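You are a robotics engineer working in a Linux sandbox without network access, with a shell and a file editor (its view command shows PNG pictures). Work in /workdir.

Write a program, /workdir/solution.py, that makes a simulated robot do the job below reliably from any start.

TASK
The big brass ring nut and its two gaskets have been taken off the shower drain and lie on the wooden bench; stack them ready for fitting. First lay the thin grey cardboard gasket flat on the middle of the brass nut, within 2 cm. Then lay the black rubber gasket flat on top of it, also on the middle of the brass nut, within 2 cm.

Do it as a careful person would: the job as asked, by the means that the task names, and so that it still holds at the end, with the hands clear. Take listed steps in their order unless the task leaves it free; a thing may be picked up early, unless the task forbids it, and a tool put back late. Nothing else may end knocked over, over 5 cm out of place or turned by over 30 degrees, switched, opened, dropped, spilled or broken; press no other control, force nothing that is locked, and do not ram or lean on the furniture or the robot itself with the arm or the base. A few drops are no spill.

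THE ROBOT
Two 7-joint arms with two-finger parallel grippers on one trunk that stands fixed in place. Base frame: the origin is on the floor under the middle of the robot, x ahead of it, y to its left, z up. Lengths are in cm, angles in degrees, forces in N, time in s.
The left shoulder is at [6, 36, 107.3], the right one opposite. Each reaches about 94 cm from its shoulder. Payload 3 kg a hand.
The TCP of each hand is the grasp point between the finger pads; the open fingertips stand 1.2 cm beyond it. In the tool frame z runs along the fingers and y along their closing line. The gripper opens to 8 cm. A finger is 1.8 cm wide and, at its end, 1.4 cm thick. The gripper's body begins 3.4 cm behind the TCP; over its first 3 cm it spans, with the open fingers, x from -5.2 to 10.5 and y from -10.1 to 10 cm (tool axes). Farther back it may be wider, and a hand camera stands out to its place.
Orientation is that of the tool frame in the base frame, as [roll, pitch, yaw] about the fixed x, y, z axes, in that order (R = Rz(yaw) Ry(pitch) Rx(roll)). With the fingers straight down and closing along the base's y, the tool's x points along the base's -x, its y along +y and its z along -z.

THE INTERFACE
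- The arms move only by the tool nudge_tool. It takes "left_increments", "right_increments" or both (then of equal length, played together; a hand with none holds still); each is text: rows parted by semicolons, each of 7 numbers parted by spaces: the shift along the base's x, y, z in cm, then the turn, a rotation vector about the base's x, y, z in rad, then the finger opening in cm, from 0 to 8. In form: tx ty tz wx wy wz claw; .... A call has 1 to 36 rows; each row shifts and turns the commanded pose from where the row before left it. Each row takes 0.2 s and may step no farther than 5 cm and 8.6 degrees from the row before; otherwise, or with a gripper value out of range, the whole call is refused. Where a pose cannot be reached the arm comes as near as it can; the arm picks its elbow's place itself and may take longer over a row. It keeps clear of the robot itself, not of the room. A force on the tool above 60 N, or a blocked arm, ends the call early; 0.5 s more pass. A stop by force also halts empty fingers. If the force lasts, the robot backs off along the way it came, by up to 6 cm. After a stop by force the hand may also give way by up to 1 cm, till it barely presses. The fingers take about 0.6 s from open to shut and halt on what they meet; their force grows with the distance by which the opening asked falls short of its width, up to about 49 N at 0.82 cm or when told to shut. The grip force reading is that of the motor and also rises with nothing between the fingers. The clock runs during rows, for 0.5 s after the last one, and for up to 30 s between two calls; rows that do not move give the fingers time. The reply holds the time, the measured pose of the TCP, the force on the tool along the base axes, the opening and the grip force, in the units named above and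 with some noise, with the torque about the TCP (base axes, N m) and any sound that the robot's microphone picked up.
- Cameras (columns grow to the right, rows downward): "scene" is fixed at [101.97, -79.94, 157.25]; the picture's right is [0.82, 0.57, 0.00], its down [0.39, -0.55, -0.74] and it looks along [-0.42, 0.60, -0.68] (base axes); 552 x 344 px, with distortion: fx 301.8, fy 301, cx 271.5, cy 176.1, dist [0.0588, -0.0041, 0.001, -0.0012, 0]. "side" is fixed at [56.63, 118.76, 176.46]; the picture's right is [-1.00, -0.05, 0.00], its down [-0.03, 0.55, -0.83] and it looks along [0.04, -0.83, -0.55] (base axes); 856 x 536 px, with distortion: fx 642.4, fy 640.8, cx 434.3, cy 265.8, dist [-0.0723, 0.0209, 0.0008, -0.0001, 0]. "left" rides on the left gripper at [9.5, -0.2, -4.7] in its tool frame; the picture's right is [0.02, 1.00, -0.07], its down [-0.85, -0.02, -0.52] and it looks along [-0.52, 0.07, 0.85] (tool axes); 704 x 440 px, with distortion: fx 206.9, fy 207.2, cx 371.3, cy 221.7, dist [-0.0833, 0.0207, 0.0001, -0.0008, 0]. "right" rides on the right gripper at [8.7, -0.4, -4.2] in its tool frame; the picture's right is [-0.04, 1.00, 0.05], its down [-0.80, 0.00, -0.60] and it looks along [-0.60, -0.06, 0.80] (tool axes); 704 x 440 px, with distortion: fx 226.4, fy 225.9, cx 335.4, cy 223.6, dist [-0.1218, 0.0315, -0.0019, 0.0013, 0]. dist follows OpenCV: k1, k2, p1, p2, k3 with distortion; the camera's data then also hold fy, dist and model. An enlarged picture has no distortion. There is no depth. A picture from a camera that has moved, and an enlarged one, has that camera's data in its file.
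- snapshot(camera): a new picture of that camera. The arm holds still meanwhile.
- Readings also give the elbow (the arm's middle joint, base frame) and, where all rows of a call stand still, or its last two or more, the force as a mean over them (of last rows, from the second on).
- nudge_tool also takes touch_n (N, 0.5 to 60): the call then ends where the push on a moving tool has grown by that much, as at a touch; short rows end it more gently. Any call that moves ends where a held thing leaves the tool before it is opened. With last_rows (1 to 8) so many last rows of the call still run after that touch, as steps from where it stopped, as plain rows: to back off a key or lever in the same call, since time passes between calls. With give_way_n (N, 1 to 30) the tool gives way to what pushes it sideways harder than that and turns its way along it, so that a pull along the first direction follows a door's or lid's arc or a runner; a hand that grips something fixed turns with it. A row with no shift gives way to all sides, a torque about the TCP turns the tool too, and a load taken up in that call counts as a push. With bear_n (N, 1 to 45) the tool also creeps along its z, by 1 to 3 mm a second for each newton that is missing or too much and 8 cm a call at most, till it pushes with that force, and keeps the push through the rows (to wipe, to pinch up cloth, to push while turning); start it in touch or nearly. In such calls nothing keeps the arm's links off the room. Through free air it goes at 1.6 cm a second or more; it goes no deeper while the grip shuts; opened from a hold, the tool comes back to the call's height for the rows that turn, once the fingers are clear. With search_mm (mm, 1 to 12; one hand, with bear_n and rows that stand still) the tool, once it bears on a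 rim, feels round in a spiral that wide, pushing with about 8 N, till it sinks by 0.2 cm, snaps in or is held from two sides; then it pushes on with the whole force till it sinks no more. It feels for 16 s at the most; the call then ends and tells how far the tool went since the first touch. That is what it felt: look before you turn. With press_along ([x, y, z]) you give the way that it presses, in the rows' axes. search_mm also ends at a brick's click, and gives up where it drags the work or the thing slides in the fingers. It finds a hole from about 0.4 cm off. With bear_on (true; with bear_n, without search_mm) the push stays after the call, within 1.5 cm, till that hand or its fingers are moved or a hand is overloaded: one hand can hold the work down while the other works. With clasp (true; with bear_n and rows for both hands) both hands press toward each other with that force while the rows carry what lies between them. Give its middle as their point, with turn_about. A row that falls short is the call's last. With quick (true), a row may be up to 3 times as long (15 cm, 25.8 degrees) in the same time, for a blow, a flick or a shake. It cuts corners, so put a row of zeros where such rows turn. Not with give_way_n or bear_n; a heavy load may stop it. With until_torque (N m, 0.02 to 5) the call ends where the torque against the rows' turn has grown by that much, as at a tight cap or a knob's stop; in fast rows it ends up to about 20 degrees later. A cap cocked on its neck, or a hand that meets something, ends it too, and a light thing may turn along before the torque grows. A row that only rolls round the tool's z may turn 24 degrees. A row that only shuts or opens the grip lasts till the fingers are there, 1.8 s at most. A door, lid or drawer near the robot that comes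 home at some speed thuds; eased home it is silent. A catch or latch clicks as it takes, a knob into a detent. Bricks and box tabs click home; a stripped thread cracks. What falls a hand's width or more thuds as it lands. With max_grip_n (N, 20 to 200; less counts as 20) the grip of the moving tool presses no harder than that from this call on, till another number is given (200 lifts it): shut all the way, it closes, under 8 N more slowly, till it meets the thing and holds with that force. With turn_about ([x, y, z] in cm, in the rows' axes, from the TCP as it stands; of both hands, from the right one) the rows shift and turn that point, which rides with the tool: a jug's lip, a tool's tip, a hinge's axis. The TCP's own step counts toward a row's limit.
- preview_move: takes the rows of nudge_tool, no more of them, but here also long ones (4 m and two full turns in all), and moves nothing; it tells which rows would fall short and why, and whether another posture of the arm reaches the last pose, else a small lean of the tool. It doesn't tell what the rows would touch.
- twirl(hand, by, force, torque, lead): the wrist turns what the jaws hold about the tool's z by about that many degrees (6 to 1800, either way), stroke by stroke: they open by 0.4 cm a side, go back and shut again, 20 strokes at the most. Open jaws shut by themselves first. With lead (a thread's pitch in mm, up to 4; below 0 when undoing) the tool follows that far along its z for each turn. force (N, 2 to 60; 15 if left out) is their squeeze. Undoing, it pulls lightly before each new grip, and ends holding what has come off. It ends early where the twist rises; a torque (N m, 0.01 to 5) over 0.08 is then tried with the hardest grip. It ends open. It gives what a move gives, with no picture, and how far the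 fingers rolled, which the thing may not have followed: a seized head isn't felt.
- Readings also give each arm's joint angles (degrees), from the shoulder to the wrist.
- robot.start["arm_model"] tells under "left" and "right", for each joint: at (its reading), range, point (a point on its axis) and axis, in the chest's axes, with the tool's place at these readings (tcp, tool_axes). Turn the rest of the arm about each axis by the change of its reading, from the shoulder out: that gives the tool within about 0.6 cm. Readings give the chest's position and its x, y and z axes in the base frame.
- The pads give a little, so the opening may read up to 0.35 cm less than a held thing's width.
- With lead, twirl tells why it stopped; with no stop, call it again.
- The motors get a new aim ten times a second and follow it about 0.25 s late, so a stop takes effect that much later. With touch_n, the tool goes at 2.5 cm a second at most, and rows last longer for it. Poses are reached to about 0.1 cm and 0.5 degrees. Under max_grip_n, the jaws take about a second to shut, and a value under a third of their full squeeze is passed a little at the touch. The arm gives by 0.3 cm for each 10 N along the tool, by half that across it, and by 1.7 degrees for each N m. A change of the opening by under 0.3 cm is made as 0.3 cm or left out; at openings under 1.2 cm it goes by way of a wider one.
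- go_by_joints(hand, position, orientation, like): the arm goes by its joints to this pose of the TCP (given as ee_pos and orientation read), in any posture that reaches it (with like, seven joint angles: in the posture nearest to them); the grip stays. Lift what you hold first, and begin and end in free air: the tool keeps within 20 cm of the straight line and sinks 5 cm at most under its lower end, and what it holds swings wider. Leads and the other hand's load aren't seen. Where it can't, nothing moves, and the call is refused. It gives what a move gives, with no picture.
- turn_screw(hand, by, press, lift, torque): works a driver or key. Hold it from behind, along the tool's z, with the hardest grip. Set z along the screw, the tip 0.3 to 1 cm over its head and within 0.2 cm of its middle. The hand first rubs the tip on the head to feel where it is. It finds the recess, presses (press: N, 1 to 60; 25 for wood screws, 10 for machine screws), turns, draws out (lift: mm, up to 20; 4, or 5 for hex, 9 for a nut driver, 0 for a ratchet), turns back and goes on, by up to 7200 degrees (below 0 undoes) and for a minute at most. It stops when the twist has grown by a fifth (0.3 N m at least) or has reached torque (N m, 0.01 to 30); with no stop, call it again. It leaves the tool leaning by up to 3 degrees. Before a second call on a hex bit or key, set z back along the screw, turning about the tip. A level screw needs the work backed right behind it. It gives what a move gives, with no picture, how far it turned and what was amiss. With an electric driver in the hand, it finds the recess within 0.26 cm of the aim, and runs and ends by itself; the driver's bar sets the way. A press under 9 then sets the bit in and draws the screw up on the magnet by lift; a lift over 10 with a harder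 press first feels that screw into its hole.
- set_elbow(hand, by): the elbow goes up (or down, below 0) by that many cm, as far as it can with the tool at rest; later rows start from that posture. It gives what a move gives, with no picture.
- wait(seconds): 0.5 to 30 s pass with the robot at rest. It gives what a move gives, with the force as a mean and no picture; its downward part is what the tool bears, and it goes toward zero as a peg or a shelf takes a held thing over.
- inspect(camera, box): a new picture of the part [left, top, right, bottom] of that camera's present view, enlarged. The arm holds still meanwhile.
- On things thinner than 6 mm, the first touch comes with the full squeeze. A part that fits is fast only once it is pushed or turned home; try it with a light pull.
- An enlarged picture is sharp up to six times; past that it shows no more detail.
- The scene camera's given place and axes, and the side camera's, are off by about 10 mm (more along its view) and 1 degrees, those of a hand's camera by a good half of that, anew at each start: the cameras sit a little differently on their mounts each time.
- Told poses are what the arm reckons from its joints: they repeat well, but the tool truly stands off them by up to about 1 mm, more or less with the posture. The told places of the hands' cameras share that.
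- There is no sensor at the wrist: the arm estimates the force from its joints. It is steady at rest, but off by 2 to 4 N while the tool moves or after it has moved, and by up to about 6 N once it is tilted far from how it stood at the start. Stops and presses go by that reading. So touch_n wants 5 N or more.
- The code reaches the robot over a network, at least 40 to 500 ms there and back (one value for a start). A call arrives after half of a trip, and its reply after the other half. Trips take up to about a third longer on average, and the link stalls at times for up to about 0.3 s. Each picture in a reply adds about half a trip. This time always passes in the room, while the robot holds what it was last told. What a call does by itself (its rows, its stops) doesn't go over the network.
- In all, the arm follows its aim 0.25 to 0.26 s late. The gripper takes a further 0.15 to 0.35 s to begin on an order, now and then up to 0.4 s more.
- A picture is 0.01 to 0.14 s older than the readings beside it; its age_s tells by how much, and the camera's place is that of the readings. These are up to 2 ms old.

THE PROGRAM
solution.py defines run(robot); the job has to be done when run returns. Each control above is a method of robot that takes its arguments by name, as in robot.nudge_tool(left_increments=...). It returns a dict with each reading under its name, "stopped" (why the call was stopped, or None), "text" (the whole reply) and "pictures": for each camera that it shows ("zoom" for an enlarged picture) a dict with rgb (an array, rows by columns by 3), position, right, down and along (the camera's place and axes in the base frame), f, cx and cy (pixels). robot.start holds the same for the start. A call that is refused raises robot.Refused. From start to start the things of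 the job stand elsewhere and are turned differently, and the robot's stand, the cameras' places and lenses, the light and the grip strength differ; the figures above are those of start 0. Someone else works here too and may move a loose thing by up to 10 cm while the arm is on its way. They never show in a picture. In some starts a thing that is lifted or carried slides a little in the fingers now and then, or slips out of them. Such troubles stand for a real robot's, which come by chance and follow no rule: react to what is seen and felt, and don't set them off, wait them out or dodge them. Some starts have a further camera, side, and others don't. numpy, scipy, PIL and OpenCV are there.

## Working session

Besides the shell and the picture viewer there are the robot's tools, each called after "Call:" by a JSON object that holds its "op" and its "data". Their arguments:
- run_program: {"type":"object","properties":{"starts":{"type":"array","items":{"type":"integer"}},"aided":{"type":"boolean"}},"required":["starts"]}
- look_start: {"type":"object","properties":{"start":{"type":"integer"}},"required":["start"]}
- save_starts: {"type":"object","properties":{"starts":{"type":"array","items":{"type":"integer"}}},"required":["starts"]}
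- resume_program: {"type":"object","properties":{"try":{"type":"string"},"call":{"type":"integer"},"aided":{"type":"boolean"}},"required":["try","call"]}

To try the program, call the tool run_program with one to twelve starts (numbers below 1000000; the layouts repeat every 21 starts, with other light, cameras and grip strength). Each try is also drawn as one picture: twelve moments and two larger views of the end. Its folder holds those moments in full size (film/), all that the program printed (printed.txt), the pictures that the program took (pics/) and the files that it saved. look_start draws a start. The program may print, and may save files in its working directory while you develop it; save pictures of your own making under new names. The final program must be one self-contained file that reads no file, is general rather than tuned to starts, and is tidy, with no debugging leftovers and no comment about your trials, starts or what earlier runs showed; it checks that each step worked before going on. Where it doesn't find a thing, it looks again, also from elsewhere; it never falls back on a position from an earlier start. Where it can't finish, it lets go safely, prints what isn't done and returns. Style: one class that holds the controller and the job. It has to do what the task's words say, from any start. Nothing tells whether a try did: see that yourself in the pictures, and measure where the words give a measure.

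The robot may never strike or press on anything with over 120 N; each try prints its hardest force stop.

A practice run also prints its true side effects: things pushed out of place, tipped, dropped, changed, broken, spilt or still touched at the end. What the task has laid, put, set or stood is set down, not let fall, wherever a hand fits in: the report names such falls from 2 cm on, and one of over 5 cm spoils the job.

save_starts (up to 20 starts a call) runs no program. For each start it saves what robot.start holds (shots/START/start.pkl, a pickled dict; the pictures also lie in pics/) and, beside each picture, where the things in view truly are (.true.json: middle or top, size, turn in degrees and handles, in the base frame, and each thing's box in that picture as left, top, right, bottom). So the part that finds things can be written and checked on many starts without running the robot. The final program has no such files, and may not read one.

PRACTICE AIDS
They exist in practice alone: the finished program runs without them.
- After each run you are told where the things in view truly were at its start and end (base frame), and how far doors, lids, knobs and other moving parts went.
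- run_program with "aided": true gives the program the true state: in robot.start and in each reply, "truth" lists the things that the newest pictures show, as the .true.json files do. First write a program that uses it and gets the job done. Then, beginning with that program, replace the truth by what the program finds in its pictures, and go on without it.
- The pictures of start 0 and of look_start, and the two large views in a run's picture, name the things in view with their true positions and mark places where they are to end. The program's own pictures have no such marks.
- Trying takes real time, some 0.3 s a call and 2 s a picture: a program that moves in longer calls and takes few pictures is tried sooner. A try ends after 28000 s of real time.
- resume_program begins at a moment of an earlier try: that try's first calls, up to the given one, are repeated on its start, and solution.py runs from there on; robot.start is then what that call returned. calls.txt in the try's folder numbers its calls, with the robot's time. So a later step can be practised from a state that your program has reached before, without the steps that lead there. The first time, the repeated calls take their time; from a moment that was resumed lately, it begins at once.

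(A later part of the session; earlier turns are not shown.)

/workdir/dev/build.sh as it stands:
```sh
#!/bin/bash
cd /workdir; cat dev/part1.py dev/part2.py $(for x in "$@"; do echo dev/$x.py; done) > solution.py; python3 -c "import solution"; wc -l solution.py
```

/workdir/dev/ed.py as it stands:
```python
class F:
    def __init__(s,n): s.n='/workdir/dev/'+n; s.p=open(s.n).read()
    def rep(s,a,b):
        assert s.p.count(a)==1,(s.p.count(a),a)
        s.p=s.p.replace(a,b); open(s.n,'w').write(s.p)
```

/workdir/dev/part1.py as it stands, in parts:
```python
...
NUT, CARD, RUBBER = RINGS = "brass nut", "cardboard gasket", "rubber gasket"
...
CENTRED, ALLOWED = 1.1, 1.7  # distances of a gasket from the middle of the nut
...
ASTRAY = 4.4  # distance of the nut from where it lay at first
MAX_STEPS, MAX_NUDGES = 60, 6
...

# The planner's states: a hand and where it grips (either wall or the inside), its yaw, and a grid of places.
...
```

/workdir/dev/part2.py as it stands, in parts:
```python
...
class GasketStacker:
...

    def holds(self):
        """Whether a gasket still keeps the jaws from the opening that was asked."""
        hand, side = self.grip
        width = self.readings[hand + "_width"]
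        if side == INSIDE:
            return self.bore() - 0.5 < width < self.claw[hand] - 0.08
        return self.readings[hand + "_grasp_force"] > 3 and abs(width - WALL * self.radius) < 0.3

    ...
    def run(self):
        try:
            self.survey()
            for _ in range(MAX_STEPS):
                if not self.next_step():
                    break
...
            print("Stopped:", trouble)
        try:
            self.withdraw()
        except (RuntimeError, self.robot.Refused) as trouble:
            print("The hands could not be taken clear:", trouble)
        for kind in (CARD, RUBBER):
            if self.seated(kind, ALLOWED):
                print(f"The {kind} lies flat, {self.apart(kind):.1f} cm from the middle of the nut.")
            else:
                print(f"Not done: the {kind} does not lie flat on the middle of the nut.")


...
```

Call:
{"op": "run_program", "data": {"starts": [5012,5013,5014,5015,5016,5017,5018,5019,5020,5021,5022,5023]}}

```text
start 5012: the program ran to its end; ended at 208 s after 104 calls; force stops 0; side effects: none; picture: runs/037_start5012/film.png
truly, at the start (base frame, cm): cardboard gasket middle [74.1, 22.2, 82.0], turned 56.0 degrees; brass lock nut middle [66.3, 5.8, 82.6], turned 121.0 degrees; flat rubber gasket middle [75.0, -11.3, 82.1], turned -118.0 degrees; measuring jug middle [67.9, -36.7, 89.3], turned -52.0 degrees; short pvc pipe middle [80.9, 3.1, 87.2], turned -34.0 degrees
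truly, at the end (base frame, cm): cardboard gasket middle [64.5, 3.1, 83.4], turned 51.0 degrees; brass lock nut middle [64.5, 3.0, 82.6], turned 120.0 degrees; flat rubber gasket middle [64.4, 2.9, 83.6], turned -118.0 degrees
The cardboard gasket lies flat, 0.4 cm from the middle of the nut.
The rubber gasket lies flat, 0.0 cm from the middle of the nut.

start 5013: the program ran to its end; ended at 260 s after 105 calls; force stops 0; side effects: none; picture: runs/037_start5013/film.png
truly, at the start (base frame, cm): cardboard gasket middle [77.4, 10.5, 72.3], turned 85.0 degrees; brass lock nut middle [64.9, -24.9, 72.8], turned -17.0 degrees; flat rubber gasket middle [79.4, -30.3, 72.3], turned 149.0 degrees; lid middle [75.2, -9.5, 81.7], turned -22.0 degrees; washing soda tub middle [75.2, -9.5, 77.0], turned -22.0 degrees
truly, at the end (base frame, cm): cardboard gasket middle [65.0, -25.0, 73.4], turned 105.0 degrees; brass lock nut middle [64.9, -24.9, 72.8], turned -17.0 degrees; flat rubber gasket middle [64.8, -25.0, 73.7], turned -180.0 degrees
The cardboard gasket lies flat, 0.3 cm from the middle of the nut.
The rubber gasket lies flat, 0.2 cm from the middle of the nut.

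start 5014: the program ran to its end; ended at 161 s after 77 calls; force stops 0; side effects: none; picture: runs/037_start5014/film.png
truly, at the start (base frame, cm): cardboard gasket middle [73.3, 15.6, 81.6], turned 32.0 degrees; brass lock nut middle [61.3, -13.4, 82.2], turned -48.0 degrees; flat rubber gasket middle [63.5, -62.5, 81.7], turned 147.0 degrees; medium pvc pipe middle [66.9, -40.6, 87.8], turned -99.0 degrees
truly, at the end (base frame, cm): cardboard gasket middle [61.3, -13.5, 83.0], turned 37.0 degrees; brass lock nut middle [61.3, -13.4, 82.2], turned -48.0 degrees; flat rubber gasket middle [61.3, -13.3, 83.2], turned 132.0 degrees; medium pvc pipe middle [66.9, -40.6, 87.8], turned -99.0 degrees
The cardboard gasket lies flat, 0.3 cm from the middle of the nut.
The rubber gasket lies flat, 0.0 cm from the middle of the nut.

start 5015: the program ran to its end; ended at 179 s after 89 calls; force stops 0; side effects: none; picture: runs/037_start5015/film.png
truly, at the start (base frame, cm): cardboard gasket middle [52.9, 46.1, 80.9], turned -70.0 degrees; brass lock nut middle [59.9, 15.5, 81.5], turned -131.0 degrees; flat rubber gasket middle [70.1, -0.2, 81.0], turned -54.0 degrees
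truly, at the end (base frame, cm): cardboard gasket middle [60.0, 15.4, 82.3], turned -66.0 degrees; brass lock nut middle [59.9, 15.5, 81.5], turned -131.0 degrees; flat rubber gasket middle [59.9, 15.6, 82.5], turned -54.0 degrees
The cardboard gasket lies flat, 0.2 cm from the middle of the nut.
The rubber gasket lies flat, 0.1 cm from the middle of the nut.

start 5016: the program ran to its end; ended at 135 s after 64 calls; force stops 0; side effects: none; picture: runs/037_start5016/film.png
truly, at the start (base frame, cm): cardboard gasket middle [62.1, 21.3, 80.5], turned -148.0 degrees; brass lock nut middle [75.9, -7.6, 81.1], turned 51.0 degrees; flat rubber gasket middle [72.2, -36.4, 80.6], turned 147.0 degrees; short pvc pipe middle [62.5, 4.9, 85.6], turned 54.0 degrees; medium pvc pipe middle [69.0, -53.1, 86.6], turned -125.0 degrees; measuring jug middle [60.7, 47.4, 88.2], turned 160.0 degrees
truly, at the end (base frame, cm): cardboard gasket middle [75.8, -7.7, 81.8], turned -119.0 degrees; brass lock nut middle [75.9, -7.6, 81.1], turned 51.0 degrees; flat rubber gasket middle [75.5, -7.4, 82.1], turned 132.0 degrees; measuring jug middle [60.7, 47.4, 88.2], turned 160.0 degrees; medium pvc pipe middle [69.0, -53.1, 86.6], turned -125.0 degrees
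The cardboard gasket lies flat, 0.2 cm from the middle of the nut.
The rubber gasket lies flat, 0.3 cm from the middle of the nut.

start 5017: the program ran to its end; ended at 157 s after 64 calls; force stops 0; side effects: none; picture: runs/037_start5017/film.png
truly, at the start (base frame, cm): cardboard gasket middle [69.8, 59.5, 82.6], turned -11.0 degrees; brass lock nut middle [69.0, 8.6, 83.2], turned -113.0 degrees; flat rubber gasket middle [75.9, -9.3, 82.7], turned -160.0 degrees; long pvc pipe middle [79.0, -28.6, 90.5], turned -93.0 degrees
truly, at the end (base frame, cm): cardboard gasket middle [69.3, 8.6, 83.9], turned -12.0 degrees; brass lock nut middle [69.0, 8.6, 83.2], turned -113.0 degrees; flat rubber gasket middle [69.0, 8.5, 84.2], turned -160.0 degrees
The cardboard gasket lies flat, 0.5 cm from the middle of the nut.
The rubber gasket lies flat, 0.2 cm from the middle of the nut.

start 5018: the program ran to its end; ended at 267 s after 136 calls; force stops 0; side effects: none; picture: runs/037_start5018/film.png
truly, at the start (base frame, cm): cardboard gasket middle [61.7, 24.3, 82.8], turned -176.0 degrees; brass lock nut middle [78.8, -17.7, 83.4], turned -13.0 degrees; flat rubber gasket middle [63.4, -40.3, 82.9], turned -82.0 degrees; long pvc pipe middle [70.0, 9.5, 90.6], turned -81.0 degrees; lid middle [78.4, 35.8, 93.9], turned -102.0 degrees; long pvc pipe middle [80.7, 0.9, 90.6], turned 139.0 degrees; washing soda tub middle [78.4, 35.8, 88.4], turned -102.0 degrees
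truly, at the end (base frame, cm): cardboard gasket middle [78.9, -17.5, 84.2], turned 162.0 degrees; brass lock nut middle [78.8, -17.7, 83.4], turned -13.0 degrees; flat rubber gasket middle [78.8, -17.7, 84.4], turned -81.0 degrees
The cardboard gasket lies flat, 0.5 cm from the middle of the nut.
The rubber gasket lies flat, 0.3 cm from the middle of the nut.

start 5019: the program ran to its end; ended at 230 s after 105 calls; force stops 0; side effects: none; picture: runs/037_start5019/film.png
truly, at the start (base frame, cm): cardboard gasket middle [71.2, 27.1, 84.3], turned 121.0 degrees; brass lock nut middle [77.6, -16.3, 84.9], turned 126.0 degrees; flat rubber gasket middle [73.7, -51.6, 84.4], turned -110.0 degrees; long pvc pipe middle [84.1, 9.5, 92.3], turned 83.0 degrees
truly, at the end (base frame, cm): cardboard gasket middle [77.7, -16.4, 85.7], turned 171.0 degrees; brass lock nut middle [77.6, -16.3, 84.9], turned 126.0 degrees; flat rubber gasket middle [77.4, -16.4, 86.0], turned -110.0 degrees
The cardboard gasket lies flat, 0.4 cm from the middle of the nut.
The rubber gasket lies flat, 0.2 cm from the middle of the nut.

start 5020: the program ran to its end; ended at 155 s after 77 calls; force stops 0; side effects: none; picture: runs/037_start5020/film.png
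truly, at the start (base frame, cm): cardboard gasket middle [77.6, 47.1, 73.7], turned -119.0 degrees; brass lock nut middle [74.5, 25.3, 74.2], turned 135.0 degrees; flat rubber gasket middle [66.3, -12.2, 73.8], turned -113.0 degrees; long pvc pipe middle [63.9, 10.1, 80.8], turned 47.0 degrees; lid middle [63.5, 66.4, 83.7], turned -104.0 degrees; washing soda tub middle [63.5, 66.4, 78.7], turned -104.0 degrees
truly, at the end (base frame, cm): cardboard gasket middle [74.6, 25.3, 74.9], turned -90.0 degrees; brass lock nut middle [74.5, 25.3, 74.2], turned 135.0 degrees; flat rubber gasket middle [74.7, 25.4, 75.1], turned -38.0 degrees; lid middle [63.5, 66.4, 83.7], turned -104.0 degrees; washing soda tub middle [63.5, 66.4, 78.7], turned -104.0 degrees
The cardboard gasket lies flat, 0.2 cm from the middle of the nut.
The rubber gasket lies flat, 0.3 cm from the middle of the nut.

start 5021: the program ran to its end; ended at 157 s after 77 calls; force stops 0; side effects: none; picture: runs/037_start5021/film.png
truly, at the start (base frame, cm): cardboard gasket middle [58.2, 48.0, 74.0], turned 42.0 degrees; brass lock nut middle [70.3, 14.4, 74.5], turned 69.0 degrees; flat rubber gasket middle [63.2, -11.4, 74.0], turned -122.0 degrees; medium pvc pipe middle [58.9, 27.5, 79.6], turned 111.0 degrees; measuring jug middle [61.9, 72.2, 80.7], turned 89.0 degrees; long pvc pipe middle [67.9, -29.5, 81.0], turned -36.0 degrees
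truly, at the end (base frame, cm): cardboard gasket middle [70.2, 14.5, 75.2], turned -2.0 degrees; brass lock nut middle [70.3, 14.4, 74.5], turned 69.0 degrees; flat rubber gasket middle [70.4, 14.5, 75.4], turned -119.0 degrees; measuring jug middle [61.9, 72.2, 80.7], turned 89.0 degrees
The cardboard gasket lies flat, 0.1 cm from the middle of the nut.
The rubber gasket lies flat, 0.2 cm from the middle of the nut.

start 5022: the program ran to its end; ended at 133 s after 63 calls; force stops 0; side effects: none; picture: runs/037_start5022/film.png
truly, at the start (base frame, cm): cardboard gasket middle [68.7, 34.2, 80.3], turned 123.0 degrees; brass lock nut middle [76.8, 8.1, 80.9], turned 102.0 degrees; flat rubber gasket middle [61.0, 3.0, 80.4], turned -101.0 degrees; long pvc pipe middle [57.1, 20.4, 87.9], turned -30.0 degrees; measuring jug middle [58.4, 58.9, 87.4], turned 147.0 degrees
truly, at the end (base frame, cm): cardboard gasket middle [76.7, 8.2, 81.6], turned 167.0 degrees; brass lock nut middle [76.8, 8.1, 80.9], turned 102.0 degrees; flat rubber gasket middle [76.7, 8.4, 81.9], turned -101.0 degrees; measuring jug middle [58.4, 58.9, 87.4], turned 147.0 degrees
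The cardboard gasket lies flat, 0.2 cm from the middle of the nut.
The rubber gasket lies flat, 0.4 cm from the middle of the nut.

start 5023: the program ran to its end; ended at 188 s after 91 calls; force stops 0; side effects: none; picture: runs/037_start5023/film.png
truly, at the start (base frame, cm): cardboard gasket middle [37.0, 29.9, 84.9], turned -73.0 degrees; brass lock nut middle [38.2, 4.2, 85.5], turned 5.0 degrees; flat rubber gasket middle [60.2, -28.5, 85.0], turned 1.0 degrees; short pvc pipe middle [55.7, 15.4, 90.2], turned 155.0 degrees; long pvc pipe middle [50.1, -45.9, 92.9], turned -175.0 degrees; ribbed rubber pipe seal middle [88.4, 13.5, 96.6], turned -117.0 degrees; brass shower drain middle [88.8, 13.3, 97.8], turned -117.0 degrees; inner caulking nut middle [89.0, 13.1, 98.4], turned -117.0 degrees; steel drain strainer middle [89.8, 12.6, 100.3], turned -117.0 degrees; flat steel drain key middle [89.7, 12.8, 98.8], turned -109.0 degrees; lid middle [41.6, 56.4, 96.2], turned -45.0 degrees; washing soda tub middle [41.6, 56.4, 90.6], turned -45.0 degrees
truly, at the end (base frame, cm): cardboard gasket middle [38.3, 4.4, 86.3], turned -73.0 degrees; brass lock nut middle [38.2, 4.2, 85.5], turned 5.0 degrees; flat rubber gasket middle [38.4, 4.4, 86.5], turned -18.0 degrees; lid middle [41.6, 56.4, 96.2], turned -45.0 degrees; washing soda tub middle [41.6, 56.4, 90.6], turned -45.0 degrees; long pvc pipe middle [50.1, -45.9, 92.9], turned -175.0 degrees
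The cardboard gasket lies flat, 0.4 cm from the middle of the nut.
The rubber gasket lies flat, 0.2 cm from the middle of the nut.
```

```bash
cd /workdir; python3 dev/sum.py 037 | tr -d '\n' | sed 's/037_start/\n/g' | cut -c1-600
```

```text
5012   #32 cardleft-1 e11.4 #41 LOST@2.9   #44 cardleft-1 e8.8 #54 LOST@3.1   #57 cardright-1 e8.7   #73 t140 NUDGE card 0.2   #86 rubbright0 e9.4
5013   #32 cardleft1 e8.0 #40 LOST@0.9   #43 cardleft1 e8.0   #58 cardright-1 e3.5   #74 rubbright-1 e18.3   #88 rubbright0 e7.6
5014   #32 cardleft-1 e8.5 #41 LOST@2.1   #44 cardright-1 e8.5   #60 rubbright0 e5.6
5015   #32 cardleft-1 e4.7 #41 LOST@1.9   #44 cardleft-1 e9.0 #54 LOST@2.9 #57@13:card-slope0.13   #57 cardleft-1 e9.0 #61@7:card-slope0.13   #72 rubbleft0 e9.2
5016   #32 cardright-1 e2.4   #47 rubbright0 e14.4
5017   #32 cardleft-1 e9.2   #46 rubbright0 e9.0
5018   #32 cardright-1 e2.9 #41 t88   pinch MISS z 84.13 ask 0.71 w 0.8 g 0.7   #44 cardright-1 e2.9 #53 LOST@1.6   #56 cardright-1 e2.9 #64 LOST@0.2 #64 t132   pinch MISS z 84.15 ask 1.04 w 0.64 g 0.1   #67 cardright-1 e2.9 #77 LOST@2.0   #80 cardright-1 e2.9 #89 LOST@1.3   #92 cardright-1 e2.9 #100 LOST@0.2 #101 t199   pinch MISS z 84.12 ask 0.71 w 0.72 g 2.8   #104 cardright1 e2.9   #119 rubbright0 e8.8
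5019   #32 cardleft-1 e13.2 #40 LOST@1.2   #43 cardleft-1 e13.2 #53 LOST@2.0   #56 cardleft-1 e13.2   #71 cardright-1 e13.5   #88 rubbright0 e16.2
5020   #32 cardleft-1 e18.2   #46 rubbleft0 e9.3   #60 rubbleft0 e19.8
5021   #32 cardleft-1 e-0.0 #42 LOST@2.8   #45 cardleft-1 e4.5   #60 rubbleft0 e9.0
5022   #32 cardleft1 e18.7   #46 rubbleft0 e6.7
5023   #32 cardright-1 e7.1 #42 LOST@3.1   #45 cardright-1 e6.9   #60 rubbright1 e21.9   #74 rubbright0 e6.9
```

```bash
cd /workdir; cd dev; python3 - <<'E'
from ed import F
F('part2.py').rep("""        except (RuntimeError, self.robot.Refused) as trouble:
            print("Stopped:", trouble)""","""        except (RuntimeError, ValueError, self.robot.Refused) as trouble:
            print("Stopped:", trouble)""")
F('part2.py').rep("""    def holds(self):
""","""    def holds(self):
        \"\"\"Whether a gasket still keeps the jaws from the opening that was asked.\"\"\"
""")
F('part1.py').rep("""NUDGE_RANGE = {CARD: 5.0, RUBBER: 4.2}
ASTRAY = 4.4  # distance of the nut from where it lay at first
MAX_STEPS, MAX_NUDGES = 60, 6
FURTHER_LOOKS = (0, 23, 47, 72)
PIXEL, SPOKES = 0.2, 48
""","""NUDGE_RANGE = {CARD: 5.0, RUBBER: 4.2}  # up to these, a gasket is pushed home instead of picked up again
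ASTRAY = 4.4  # distance of the nut from where it lay at first
MAX_STEPS, MAX_NUDGES = 60, 6
FURTHER_LOOKS = (0, 23, 47, 72)  # sideways places to look from when a ring is missing
PIXEL, SPOKES = 0.2, 48  # pixel size of the top views; cuts across a ring's wall
""")
E
./build.sh; cd ..; awk 'length>120{print FILENAME": "FNR" "length}' solution.py; python3 -m pyflakes solution.py 2>&1 | head; grep -n "open(\|truth\|pickle\|debug\|trial\|TODO" solution.py; grep -n "#" solution.py | grep -v -- "-----" | cut -c1-170; python3 - <<'E'
import ast,re
src=open('/workdir/solution.py').read(); t=ast.parse(src)
names=[n.name for n in ast.walk(t) if isinstance(n,ast.FunctionDef)]+re.findall(r'\b[A-Z_]{3,}\b',src)
print('unused:',{n for n in names if len(re.findall(r'\b'+n+r'\b',src))<2})
E
```

```text
933 solution.py
python3.13: No module named pyflakes
22:# The three rings share one outer radius, which is measured; their shapes are given in that unit.
27:           CARD: [(0.785, 1.0, 0.26)]}  # inner radius, outer radius and height of slices through the stack
29:# The robot: shoulder, wrist, fingertips, and the hand's outline as boxes (x from, x to, half y).
32:WRIST_TURN = (-186, 96)  # of the left hand against its arm; the right one is the mirror image
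35:OVERHANG = 1.3  # of the shower tray, over the back of the free strip of bench
37:# Heights of the fingertips over the bench, and over whatever a carried gasket passes.
42:CENTRED, ALLOWED = 1.1, 1.7  # distances of a gasket from the middle of the nut
43:NUDGE_RANGE = {CARD: 5.0, RUBBER: 4.2}  # up to these, a gasket is pushed home instead of picked up again
44:ASTRAY = 4.4  # distance of the nut from where it lay at first
46:FURTHER_LOOKS = (0, 23, 47, 72)  # sideways places to look from when a ring is missing
47:PIXEL, SPOKES = 0.2, 48  # pixel size of the top views; cuts across a ring's wall
49:# The planner's states: a hand and where it grips (either wall or the inside), its yaw, and a grid of places.
243:        if kind != NUT:  # a gasket's even hue parts it from its shadow
303:    # Two tilts of a circle look alike; a level fit first leads to the flatter one.
423:    # Of a clear vessel only the foot shows well.
473:        # The bench's height as the cameras see it (at first a mere guess) and as the fingers feel it.
479:        self.misses = np.zeros((len(GRIPS), len(YAWS)))  # extra cost of the ways of taking that have just failed
742:        # A gasket can slip from the fingers, so it is kept low and away from the bench's edge.
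752:        else:  # by its wall the limp gasket is only drawn to a free spot
781:        # A hard grip makes a thin ring twist and spring away, so the jaws go only just past its edges.
869:            # Rising fingers lift the gasket's edge over the nut's rim as they push it.
unused: {'TCP', 'INTER_NEAREST', 'INTER_LINEAR', '__init__'}
```

Call:
{"op": "run_program", "data": {"starts": [70000,70001,70002,70003,70004,70005,70006,70007,70008,70009,70010,70011]}}

```text
start 70000: the program ran to its end; ended at 189 s after 90 calls; force stops 0; side effects: none; picture: runs/038_start70000/film.png
truly, at the start (base frame, cm): cardboard gasket middle [79.3, 5.6, 75.6], turned -18.0 degrees; brass lock nut middle [74.7, -21.2, 76.1], turned -147.0 degrees; flat rubber gasket middle [77.0, -34.6, 75.7], turned 80.0 degrees
truly, at the end (base frame, cm): cardboard gasket middle [74.7, -21.4, 76.8], turned -14.0 degrees; brass lock nut middle [74.7, -21.2, 76.1], turned -147.0 degrees; flat rubber gasket middle [74.7, -21.1, 77.1], turned 80.0 degrees
The cardboard gasket lies flat, 0.3 cm from the middle of the nut.
The rubber gasket lies flat, 0.0 cm from the middle of the nut.

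start 70001: the program ran to its end; ended at 141 s after 64 calls; force stops 0; side effects: none; picture: runs/038_start70001/film.png
truly, at the start (base frame, cm): cardboard gasket middle [53.3, 32.1, 73.7], turned -162.0 degrees; brass lock nut middle [58.9, 12.6, 74.2], turned 47.0 degrees; flat rubber gasket middle [67.6, -3.4, 73.8], turned 162.0 degrees; lid middle [73.3, -23.3, 82.9], turned 51.0 degrees; washing soda tub middle [73.3, -23.3, 78.3], turned 51.0 degrees
truly, at the end (base frame, cm): cardboard gasket middle [59.0, 12.8, 74.9], turned -158.0 degrees; brass lock nut middle [58.9, 12.6, 74.2], turned 47.0 degrees; flat rubber gasket middle [59.0, 12.8, 75.1], turned 168.0 degrees
truly, parts that move: sander power switch slides from 0 (shut) to 7 (open) mm: 0 at the start, 0 to 0 on the way, 0 at the end
The cardboard gasket lies flat, 0.2 cm from the middle of the nut.
The rubber gasket lies flat, 0.3 cm from the middle of the nut.

start 70002: the program ran to its end; ended at 193 s after 92 calls; force stops 0; side effects: none; picture: runs/038_start70002/film.png
truly, at the start (base frame, cm): cardboard gasket middle [59.9, 69.7, 80.8], turned 19.0 degrees; brass lock nut middle [59.4, 12.7, 81.4], turned -128.0 degrees; flat rubber gasket middle [66.9, -11.5, 80.9], turned -18.0 degrees; long pvc pipe middle [63.6, 29.2, 88.5], turned -129.0 degrees
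truly, at the end (base frame, cm): cardboard gasket middle [59.3, 12.7, 82.1], turned 22.0 degrees; brass lock nut middle [59.4, 12.7, 81.4], turned -128.0 degrees; flat rubber gasket middle [59.5, 12.5, 82.4], turned -17.0 degrees
The cardboard gasket lies flat, 0.6 cm from the middle of the nut.
The rubber gasket lies flat, 0.3 cm from the middle of the nut.

start 70003: the program ran to its end; ended at 184 s after 78 calls; force stops 0; side effects: none; picture: runs/038_start70003/film.png
truly, at the start (base frame, cm): cardboard gasket middle [59.9, 8.5, 75.1], turned 139.0 degrees; brass lock nut middle [70.2, -14.4, 75.6], turned -128.0 degrees; flat rubber gasket middle [65.1, -33.2, 75.1], turned 152.0 degrees; long pvc pipe middle [59.9, -50.4, 82.1], turned -2.0 degrees; short pvc pipe middle [65.9, 24.9, 79.8], turned -133.0 degrees
truly, at the end (base frame, cm): cardboard gasket middle [70.0, -14.2, 76.3], turned 142.0 degrees; brass lock nut middle [70.2, -14.4, 75.6], turned -128.0 degrees; flat rubber gasket middle [70.2, -14.2, 76.5], turned 150.0 degrees; long pvc pipe middle [59.9, -50.4, 82.1], turned -2.0 degrees
The cardboard gasket lies flat, 0.4 cm from the middle of the nut.
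The rubber gasket lies flat, 0.3 cm from the middle of the nut.

start 70004: the program ran to its end; ended at 132 s after 64 calls; force stops 0; side effects: none; picture: runs/038_start70004/film.png
truly, at the start (base frame, cm): cardboard gasket middle [64.5, 30.0, 75.6], turned 146.0 degrees; brass lock nut middle [62.0, 1.4, 76.1], turned -169.0 degrees; flat rubber gasket middle [73.1, -44.6, 75.7], turned 137.0 degrees; medium pvc pipe middle [63.0, -19.4, 81.3], turned 31.0 degrees; long pvc pipe middle [74.1, -23.9, 82.7], turned 21.0 degrees
truly, at the end (base frame, cm): cardboard gasket middle [62.1, 1.3, 76.8], turned 146.0 degrees; brass lock nut middle [62.0, 1.4, 76.1], turned -169.0 degrees; flat rubber gasket middle [62.1, 1.8, 77.0], turned 107.0 degrees
The cardboard gasket lies flat, 0.3 cm from the middle of the nut.
The rubber gasket lies flat, 0.4 cm from the middle of the nut.

start 70005: the program ran to its end; ended at 123 s after 63 calls; force stops 0; side effects: none; picture: runs/038_start70005/film.png
truly, at the start (base frame, cm): cardboard gasket middle [67.7, 42.7, 75.7], turned -73.0 degrees; brass lock nut middle [67.2, 23.3, 76.3], turned -22.0 degrees; flat rubber gasket middle [68.9, 4.7, 75.8], turned 79.0 degrees; short pvc pipe middle [62.4, 60.3, 80.5], turned -135.0 degrees; steel drain strainer middle [106.6, 1.6, 89.6], turned -110.0 degrees; brass shower drain middle [106.1, 2.6, 87.3], turned -110.0 degrees
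truly, at the end (base frame, cm): cardboard gasket middle [67.1, 23.1, 77.0], turned -71.0 degrees; brass lock nut middle [67.2, 23.3, 76.3], turned -22.0 degrees; flat rubber gasket middle [67.2, 23.1, 77.2], turned 79.0 degrees; short pvc pipe middle [62.4, 60.3, 80.5], turned -135.0 degrees
The cardboard gasket lies flat, 0.3 cm from the middle of the nut.
The rubber gasket lies flat, 0.2 cm from the middle of the nut.

start 70006: the program ran to its end; ended at 175 s after 78 calls; force stops 0; side effects: none; picture: runs/038_start70006/film.png
truly, at the start (base frame, cm): cardboard gasket middle [73.5, 42.7, 72.7], turned 21.0 degrees; brass lock nut middle [68.1, 2.4, 73.2], turned 85.0 degrees; flat rubber gasket middle [74.5, -33.4, 72.8], turned 159.0 degrees; lid middle [76.9, -14.9, 82.1], turned 92.0 degrees; washing soda tub middle [76.9, -14.9, 77.4], turned 92.0 degrees
truly, at the end (base frame, cm): cardboard gasket middle [68.0, 2.4, 73.9], turned -38.0 degrees; brass lock nut middle [68.1, 2.4, 73.2], turned 85.0 degrees; flat rubber gasket middle [67.9, 2.4, 74.2], turned 129.0 degrees
The cardboard gasket lies flat, 0.2 cm from the middle of the nut.
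The rubber gasket lies flat, 0.1 cm from the middle of the nut.

start 70007: the program ran to its end; ended at 134 s after 64 calls; force stops 0; side effects: none; picture: runs/038_start70007/film.png
truly, at the start (base frame, cm): cardboard gasket middle [74.1, 22.2, 82.0], turned 56.0 degrees; brass lock nut middle [66.3, 5.8, 82.6], turned 121.0 degrees; flat rubber gasket middle [75.0, -11.3, 82.1], turned -118.0 degrees; measuring jug middle [67.9, -36.7, 89.3], turned -52.0 degrees; short pvc pipe middle [80.9, 3.1, 87.2], turned -34.0 degrees
truly, at the end (base frame, cm): cardboard gasket middle [66.2, 5.7, 83.4], turned 56.0 degrees; brass lock nut middle [66.3, 5.8, 82.6], turned 121.0 degrees; flat rubber gasket middle [66.1, 5.5, 83.6], turned -118.0 degrees; measuring jug middle [67.9, -36.7, 89.3], turned -52.0 degrees
The cardboard gasket lies flat, 0.1 cm from the middle of the nut.
The rubber gasket lies flat, 0.3 cm from the middle of the nut.

start 70008: the program ran to its end; ended at 301 s after 121 calls; force stops 0; side effects: none; picture: runs/038_start70008/film.png
truly, at the start (base frame, cm): cardboard gasket middle [77.4, 10.5, 72.3], turned 85.0 degrees; brass lock nut middle [64.9, -24.9, 72.8], turned -17.0 degrees; flat rubber gasket middle [79.4, -30.3, 72.3], turned 149.0 degrees; lid middle [75.2, -9.5, 81.7], turned -22.0 degrees
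truly, at the end (base frame, cm): cardboard gasket middle [65.3, -24.9, 73.4], turned 118.0 degrees; brass lock nut middle [64.9, -24.9, 72.8], turned -17.0 degrees; flat rubber gasket middle [64.9, -24.8, 73.7], turned 180.0 degrees
The cardboard gasket lies flat, 0.5 cm from the middle of the nut.
The rubber gasket lies flat, 0.1 cm from the middle of the nut.

start 70009: the program ran to its end; ended at 153 s after 64 calls; force stops 0; side effects: none; picture: runs/038_start70009/film.png
truly, at the start (base frame, cm): cardboard gasket middle [73.3, 15.6, 81.6], turned 32.0 degrees; brass lock nut middle [61.3, -13.4, 82.2], turned -48.0 degrees; flat rubber gasket middle [63.5, -62.5, 81.7], turned 147.0 degrees; medium pvc pipe middle [66.8, -40.6, 87.8], turned -99.0 degrees
truly, at the end (base frame, cm): cardboard gasket middle [61.5, -13.6, 83.0], turned 31.0 degrees; brass lock nut middle [61.3, -13.4, 82.2], turned -48.0 degrees; flat rubber gasket middle [61.2, -13.6, 83.2], turned 132.0 degrees; medium pvc pipe middle [66.8, -40.6, 87.8], turned -99.0 degrees
The cardboard gasket lies flat, 0.2 cm from the middle of the nut.
The rubber gasket lies flat, 0.2 cm from the middle of the nut.

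start 70010: the program ran to its end; ended at 166 s after 74 calls; force stops 0; side effects: none; picture: runs/038_start70010/film.png
truly, at the start (base frame, cm): cardboard gasket middle [52.9, 46.1, 80.9], turned -70.0 degrees; brass lock nut middle [59.9, 15.5, 81.5], turned -131.0 degrees; flat rubber gasket middle [70.1, -0.2, 81.0], turned -54.0 degrees
truly, at the end (base frame, cm): cardboard gasket middle [59.4, 15.1, 82.2], turned -79.0 degrees; brass lock nut middle [59.9, 15.5, 81.5], turned -131.0 degrees; flat rubber gasket middle [59.7, 15.4, 82.5], turned -55.0 degrees
The cardboard gasket lies flat, 0.7 cm from the middle of the nut.
The rubber gasket lies flat, 0.4 cm from the middle of the nut.

start 70011: the program ran to its end; ended at 155 s after 64 calls; force stops 0; side effects: none; picture: runs/038_start70011/film.png
truly, at the start (base frame, cm): cardboard gasket middle [62.1, 21.3, 80.5], turned -148.0 degrees; brass lock nut middle [75.9, -7.6, 81.1], turned 51.0 degrees; flat rubber gasket middle [72.2, -36.4, 80.6], turned 147.0 degrees; short pvc pipe middle [62.5, 4.9, 85.6], turned 54.0 degrees; medium pvc pipe middle [68.9, -53.1, 86.6], turned -125.0 degrees; measuring jug middle [60.7, 47.4, 88.2], turned 160.0 degrees
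truly, at the end (base frame, cm): cardboard gasket middle [75.8, -7.8, 81.8], turned -115.0 degrees; brass lock nut middle [75.9, -7.6, 81.1], turned 51.0 degrees; flat rubber gasket middle [75.9, -7.6, 82.1], turned 135.0 degrees; measuring jug middle [60.7, 47.4, 88.2], turned 160.0 degrees; medium pvc pipe middle [68.9, -53.1, 86.6], turned -125.0 degrees
The cardboard gasket lies flat, 0.4 cm from the middle of the nut.
The rubber gasket lies flat, 0.2 cm from the middle of the nut.
```

```bash
cd /workdir; cp solution.py dev/solution_038.py
```

```text
(no output)
```

View /workdir/runs/038_start70010/film.png

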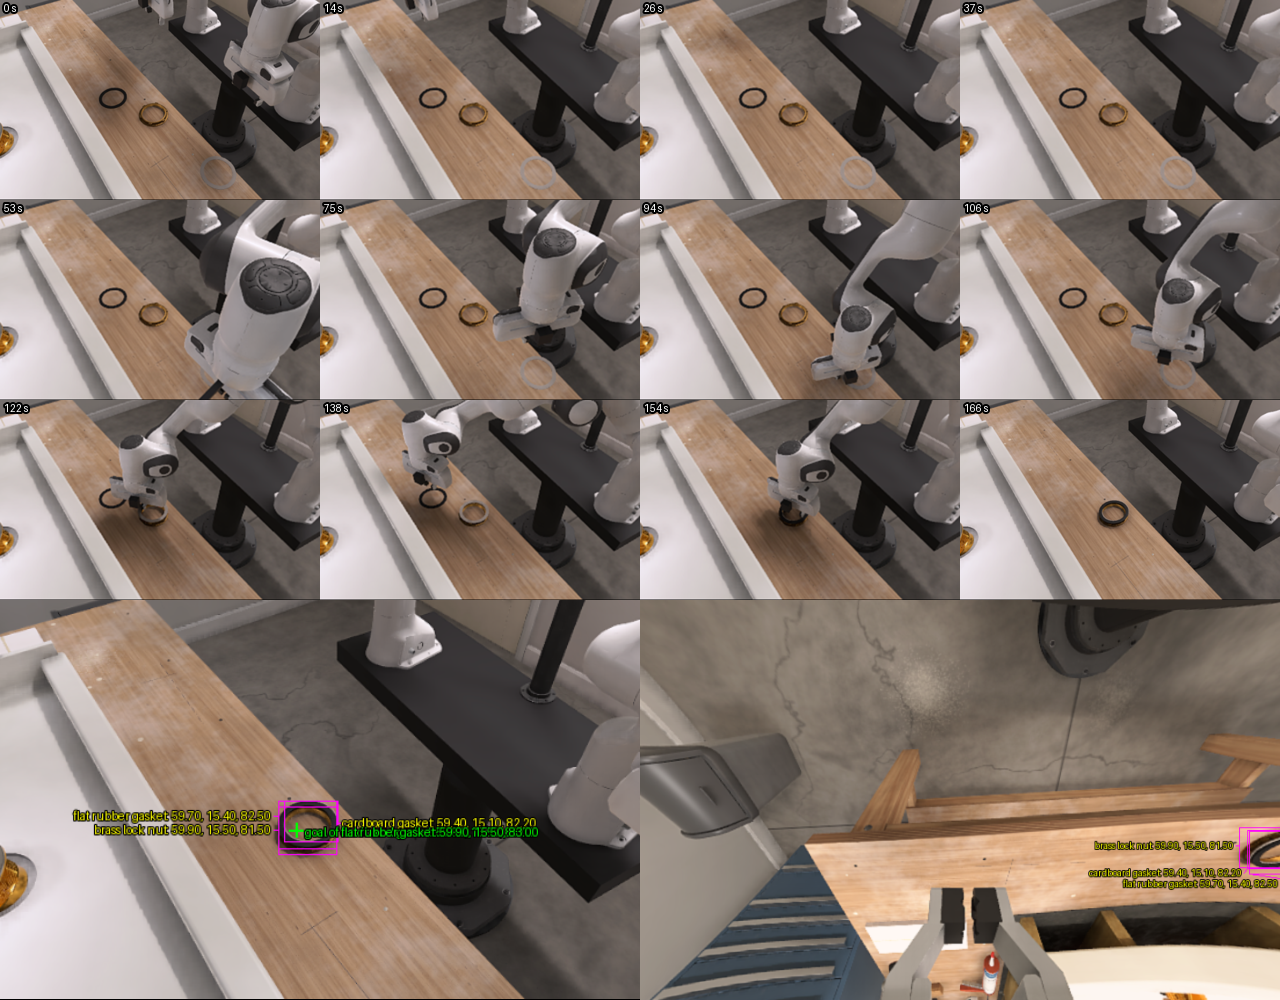

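Call:
{"op": "run_program", "data": {"starts": [70012,70013,70014,70015,70016,70017,70018,70019,70020,70021,70022,70023]}}

```text
start 70012: the program ran to its end; ended at 139 s after 64 calls; force stops 0; side effects: none; picture: runs/039_start70012/film.png
truly, at the start (base frame, cm): cardboard gasket middle [69.8, 59.5, 82.6], turned -11.0 degrees; brass lock nut middle [69.0, 8.6, 83.2], turned -113.0 degrees; flat rubber gasket middle [75.9, -9.3, 82.7], turned -160.0 degrees; long pvc pipe middle [79.0, -28.6, 90.5], turned -93.0 degrees
truly, at the end (base frame, cm): cardboard gasket middle [69.0, 8.5, 83.9], turned -14.0 degrees; brass lock nut middle [69.0, 8.6, 83.2], turned -113.0 degrees; flat rubber gasket middle [68.8, 8.6, 84.2], turned -163.0 degrees
The cardboard gasket lies flat, 1.0 cm from the middle of the nut.
The rubber gasket lies flat, 0.4 cm from the middle of the nut.

start 70013: the program ran to its end; ended at 173 s after 77 calls; force stops 0; side effects: none; picture: runs/039_start70013/film.png
truly, at the start (base frame, cm): cardboard gasket middle [61.7, 24.3, 82.8], turned -176.0 degrees; brass lock nut middle [78.8, -17.7, 83.4], turned -13.0 degrees; flat rubber gasket middle [63.4, -40.3, 82.9], turned -82.0 degrees; long pvc pipe middle [70.0, 9.5, 90.6], turned -81.0 degrees; lid middle [78.4, 35.8, 93.9], turned -102.0 degrees; long pvc pipe middle [80.7, 0.9, 90.6], turned 139.0 degrees; washing soda tub middle [78.4, 35.8, 88.4], turned -102.0 degrees
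truly, at the end (base frame, cm): cardboard gasket middle [78.6, -17.7, 84.2], turned 176.0 degrees; brass lock nut middle [78.8, -17.7, 83.4], turned -13.0 degrees; flat rubber gasket middle [78.8, -17.6, 84.4], turned -81.0 degrees
The cardboard gasket lies flat, 0.2 cm from the middle of the nut.
The rubber gasket lies flat, 0.2 cm from the middle of the nut.

start 70014: the program ran to its end; ended at 195 s after 102 calls; force stops 0; side effects: none; picture: runs/039_start70014/film.png
truly, at the start (base frame, cm): cardboard gasket middle [71.2, 27.1, 84.3], turned 121.0 degrees; brass lock nut middle [77.6, -16.3, 84.9], turned 126.0 degrees; flat rubber gasket middle [73.7, -51.6, 84.4], turned -110.0 degrees; long pvc pipe middle [84.1, 9.5, 92.3], turned 83.0 degrees
truly, at the end (base frame, cm): cardboard gasket middle [77.6, -16.2, 85.7], turned 155.0 degrees; brass lock nut middle [77.6, -16.3, 84.9], turned 126.0 degrees; flat rubber gasket middle [77.3, -15.9, 86.0], turned -110.0 degrees
The cardboard gasket lies flat, 0.2 cm from the middle of the nut.
The rubber gasket lies flat, 0.4 cm from the middle of the nut.

start 70015: the program ran to its end; ended at 282 s after 118 calls; force stops 0; side effects: none; picture: runs/039_start70015/film.png
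truly, at the start (base frame, cm): cardboard gasket middle [77.6, 47.1, 73.7], turned -119.0 degrees; brass lock nut middle [74.5, 25.3, 74.2], turned 135.0 degrees; flat rubber gasket middle [66.3, -12.2, 73.8], turned -113.0 degrees; long pvc pipe middle [63.9, 10.1, 80.8], turned 47.0 degrees; lid middle [63.5, 66.4, 83.7], turned -104.0 degrees; washing soda tub middle [63.5, 66.4, 78.7], turned -104.0 degrees
truly, at the end (base frame, cm): cardboard gasket middle [74.7, 25.2, 74.9], turned -94.0 degrees; brass lock nut middle [74.5, 25.3, 74.2], turned 135.0 degrees; flat rubber gasket middle [74.5, 25.5, 75.1], turned -40.0 degrees; lid middle [63.5, 66.4, 83.7], turned -104.0 degrees; washing soda tub middle [63.5, 66.4, 78.7], turned -104.0 degrees
The cardboard gasket lies flat, 0.2 cm from the middle of the nut.
The rubber gasket lies flat, 0.2 cm from the middle of the nut.

start 70016: the program ran to its end; ended at 307 s after 140 calls; force stops 0; side effects: none; picture: runs/039_start70016/film.png
truly, at the start (base frame, cm): cardboard gasket middle [58.2, 48.0, 74.0], turned 42.0 degrees; brass lock nut middle [70.3, 14.4, 74.5], turned 69.0 degrees; flat rubber gasket middle [63.2, -11.4, 74.0], turned -122.0 degrees; long pvc pipe middle [67.9, -29.5, 81.0], turned -36.0 degrees; measuring jug middle [61.8, 72.2, 80.7], turned 89.0 degrees; medium pvc pipe middle [58.9, 27.4, 79.6], turned 111.0 degrees
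truly, at the end (base frame, cm): cardboard gasket middle [70.5, 14.3, 75.2], turned -38.0 degrees; brass lock nut middle [70.3, 14.4, 74.5], turned 69.0 degrees; flat rubber gasket middle [70.3, 14.5, 75.4], turned -121.0 degrees; measuring jug middle [61.8, 72.2, 80.7], turned 89.0 degrees
The cardboard gasket lies flat, 0.3 cm from the middle of the nut.
The rubber gasket lies flat, 0.1 cm from the middle of the nut.

start 70017: the program ran to its end; ended at 191 s after 92 calls; force stops 0; side effects: none; picture: runs/039_start70017/film.png
truly, at the start (base frame, cm): cardboard gasket middle [68.7, 34.2, 80.3], turned 123.0 degrees; brass lock nut middle [76.8, 8.1, 80.9], turned 102.0 degrees; flat rubber gasket middle [61.0, 3.0, 80.4], turned -101.0 degrees; long pvc pipe middle [57.1, 20.4, 87.9], turned -30.0 degrees; measuring jug middle [58.4, 58.9, 87.4], turned 147.0 degrees
truly, at the end (base frame, cm): cardboard gasket middle [76.9, 8.1, 81.6], turned 104.0 degrees; brass lock nut middle [76.8, 8.1, 80.9], turned 102.0 degrees; flat rubber gasket middle [76.6, 8.2, 81.9], turned -101.0 degrees; measuring jug middle [58.4, 58.9, 87.4], turned 147.0 degrees
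The cardboard gasket lies flat, 0.6 cm from the middle of the nut.
The rubber gasket lies flat, 0.3 cm from the middle of the nut.

start 70018: the program ran to its end; ended at 183 s after 79 calls; force stops 0; side effects: none; picture: runs/039_start70018/film.png
truly, at the start (base frame, cm): cardboard gasket middle [37.0, 29.9, 84.9], turned -73.0 degrees; brass lock nut middle [38.2, 4.2, 85.5], turned 5.0 degrees; flat rubber gasket middle [60.2, -28.5, 85.0], turned 1.0 degrees; long pvc pipe middle [55.8, 20.3, 92.9], turned 23.0 degrees; inner caulking nut middle [89.0, 13.2, 98.3], turned -147.0 degrees; brass shower drain middle [88.8, 13.3, 97.7], turned -147.0 degrees; steel drain strainer middle [89.8, 12.8, 100.2], turned -147.0 degrees; flat steel drain key middle [89.5, 12.7, 98.8], turned -140.0 degrees; lid middle [47.1, 55.7, 96.2], turned -30.0 degrees; washing soda tub middle [47.1, 55.7, 90.6], turned -30.0 degrees; measuring jug middle [52.3, -56.8, 93.0], turned 165.0 degrees
truly, at the end (base frame, cm): cardboard gasket middle [38.0, 4.2, 86.3], turned -69.0 degrees; brass lock nut middle [38.2, 4.2, 85.5], turned 5.0 degrees; flat rubber gasket middle [37.9, 4.4, 86.5], turned -18.0 degrees; lid middle [47.1, 55.7, 96.2], turned -30.0 degrees; washing soda tub middle [47.1, 55.7, 90.6], turned -30.0 degrees; measuring jug middle [52.3, -56.8, 93.0], turned 165.0 degrees; flat screwdriver middle [74.1, 68.7, 86.4], turned -10.0 degrees
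The cardboard gasket lies flat, 0.1 cm from the middle of the nut.
The rubber gasket lies flat, 0.2 cm from the middle of the nut.

start 70019: the program ran to its end; ended at 150 s after 76 calls; force stops 0; side effects: none; picture: runs/039_start70019/film.png
truly, at the start (base frame, cm): cardboard gasket middle [61.2, 5.1, 75.2], turned -133.0 degrees; brass lock nut middle [74.8, -10.9, 75.8], turned -117.0 degrees; flat rubber gasket middle [58.1, -13.7, 75.3], turned 71.0 degrees; lid middle [62.8, -37.1, 84.8], turned -66.0 degrees; washing soda tub middle [62.8, -37.1, 80.0], turned -66.0 degrees; flat screwdriver middle [100.7, 46.1, 76.5], turned 25.0 degrees
truly, at the end (base frame, cm): cardboard gasket middle [74.9, -10.6, 76.5], turned -161.0 degrees; brass lock nut middle [74.8, -10.9, 75.8], turned -117.0 degrees; flat rubber gasket middle [74.7, -10.8, 76.7], turned 71.0 degrees; lid middle [62.8, -37.1, 84.8], turned -66.0 degrees; washing soda tub middle [62.8, -37.1, 80.0], turned -66.0 degrees
The cardboard gasket lies flat, 0.6 cm from the middle of the nut.
The rubber gasket lies flat, 0.4 cm from the middle of the nut.

start 70020: the program ran to its end; ended at 134 s after 65 calls; force stops 0; side effects: none; picture: runs/039_start70020/film.png
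truly, at the start (base frame, cm): cardboard gasket middle [60.4, 20.2, 76.2], turned 157.0 degrees; brass lock nut middle [71.7, -13.4, 76.8], turned -105.0 degrees; flat rubber gasket middle [64.8, -39.5, 76.3], turned -44.0 degrees; long pvc pipe middle [78.1, -28.3, 83.5], turned -40.0 degrees; medium pvc pipe middle [76.4, 4.3, 82.0], turned -107.0 degrees
truly, at the end (base frame, cm): cardboard gasket middle [71.9, -13.5, 77.5], turned 157.0 degrees; brass lock nut middle [71.7, -13.4, 76.8], turned -105.0 degrees; flat rubber gasket middle [71.7, -13.2, 77.7], turned -44.0 degrees
The cardboard gasket lies flat, 0.2 cm from the middle of the nut.
The rubber gasket lies flat, 0.0 cm from the middle of the nut.

start 70021: the program ran to its end; ended at 152 s after 78 calls; force stops 0; side effects: none; picture: runs/039_start70021/film.png
truly, at the start (base frame, cm): cardboard gasket middle [79.3, 5.6, 75.6], turned -18.0 degrees; brass lock nut middle [74.7, -21.2, 76.1], turned -147.0 degrees; flat rubber gasket middle [77.0, -34.6, 75.7], turned 80.0 degrees
truly, at the end (base frame, cm): cardboard gasket middle [75.0, -21.5, 76.8], turned -19.0 degrees; brass lock nut middle [74.7, -21.2, 76.1], turned -147.0 degrees; flat rubber gasket middle [75.1, -21.1, 77.1], turned 80.0 degrees
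The cardboard gasket lies flat, 0.5 cm from the middle of the nut.
The rubber gasket lies flat, 0.3 cm from the middle of the nut.

start 70022: the program ran to its end; ended at 153 s after 77 calls; force stops 0; side effects: none; picture: runs/039_start70022/film.png
truly, at the start (base frame, cm): cardboard gasket middle [53.3, 32.1, 73.7], turned -162.0 degrees; brass lock nut middle [58.9, 12.6, 74.2], turned 47.0 degrees; flat rubber gasket middle [67.6, -3.4, 73.8], turned 162.0 degrees; lid middle [73.3, -23.3, 82.9], turned 51.0 degrees; washing soda tub middle [73.3, -23.3, 78.3], turned 51.0 degrees
truly, at the end (base frame, cm): cardboard gasket middle [59.1, 12.6, 74.9], turned -160.0 degrees; brass lock nut middle [58.9, 12.6, 74.2], turned 47.0 degrees; flat rubber gasket middle [58.8, 12.7, 75.1], turned 163.0 degrees
The cardboard gasket lies flat, 0.4 cm from the middle of the nut.
The rubber gasket lies flat, 0.1 cm from the middle of the nut.

start 70023: the program ran to its end; ended at 139 s after 64 calls; force stops 0; side effects: none; picture: runs/039_start70023/film.png
truly, at the start (base frame, cm): cardboard gasket middle [59.9, 69.7, 80.8], turned 19.0 degrees; brass lock nut middle [59.4, 12.7, 81.4], turned -128.0 degrees; flat rubber gasket middle [66.9, -11.5, 80.9], turned -18.0 degrees; long pvc pipe middle [63.6, 29.2, 88.5], turned -129.0 degrees
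truly, at the end (base frame, cm): cardboard gasket middle [59.6, 12.9, 82.1], turned 20.0 degrees; brass lock nut middle [59.4, 12.7, 81.4], turned -128.0 degrees; flat rubber gasket middle [59.6, 12.6, 82.4], turned -16.0 degrees
The cardboard gasket lies flat, 0.6 cm from the middle of the nut.
The rubber gasket lies flat, 0.2 cm from the middle of the nut.
```

```bash
cd /workdir; cmp solution.py dev/solution_038.py && echo same; echo "logged tries: $(ls runs/03[2367]_*/log.txt | wc -l); with slip or missed pinch: $(grep -l 'left the tool\|pinch MISS' runs/03[2367]_*/log.txt | wc -l)"; python3 dev/sum.py 032 033 036 037 | grep -o "LOST@[-0-9.]*" | cut -d@ -f2 | sort -n | tail -1; python3 dev/sum.py 032 033 036 037 | grep "LOST\|MISS" | grep -c rubb
```

```text
same
logged tries: 48; with slip or missed pinch: 25
3.1
0
```

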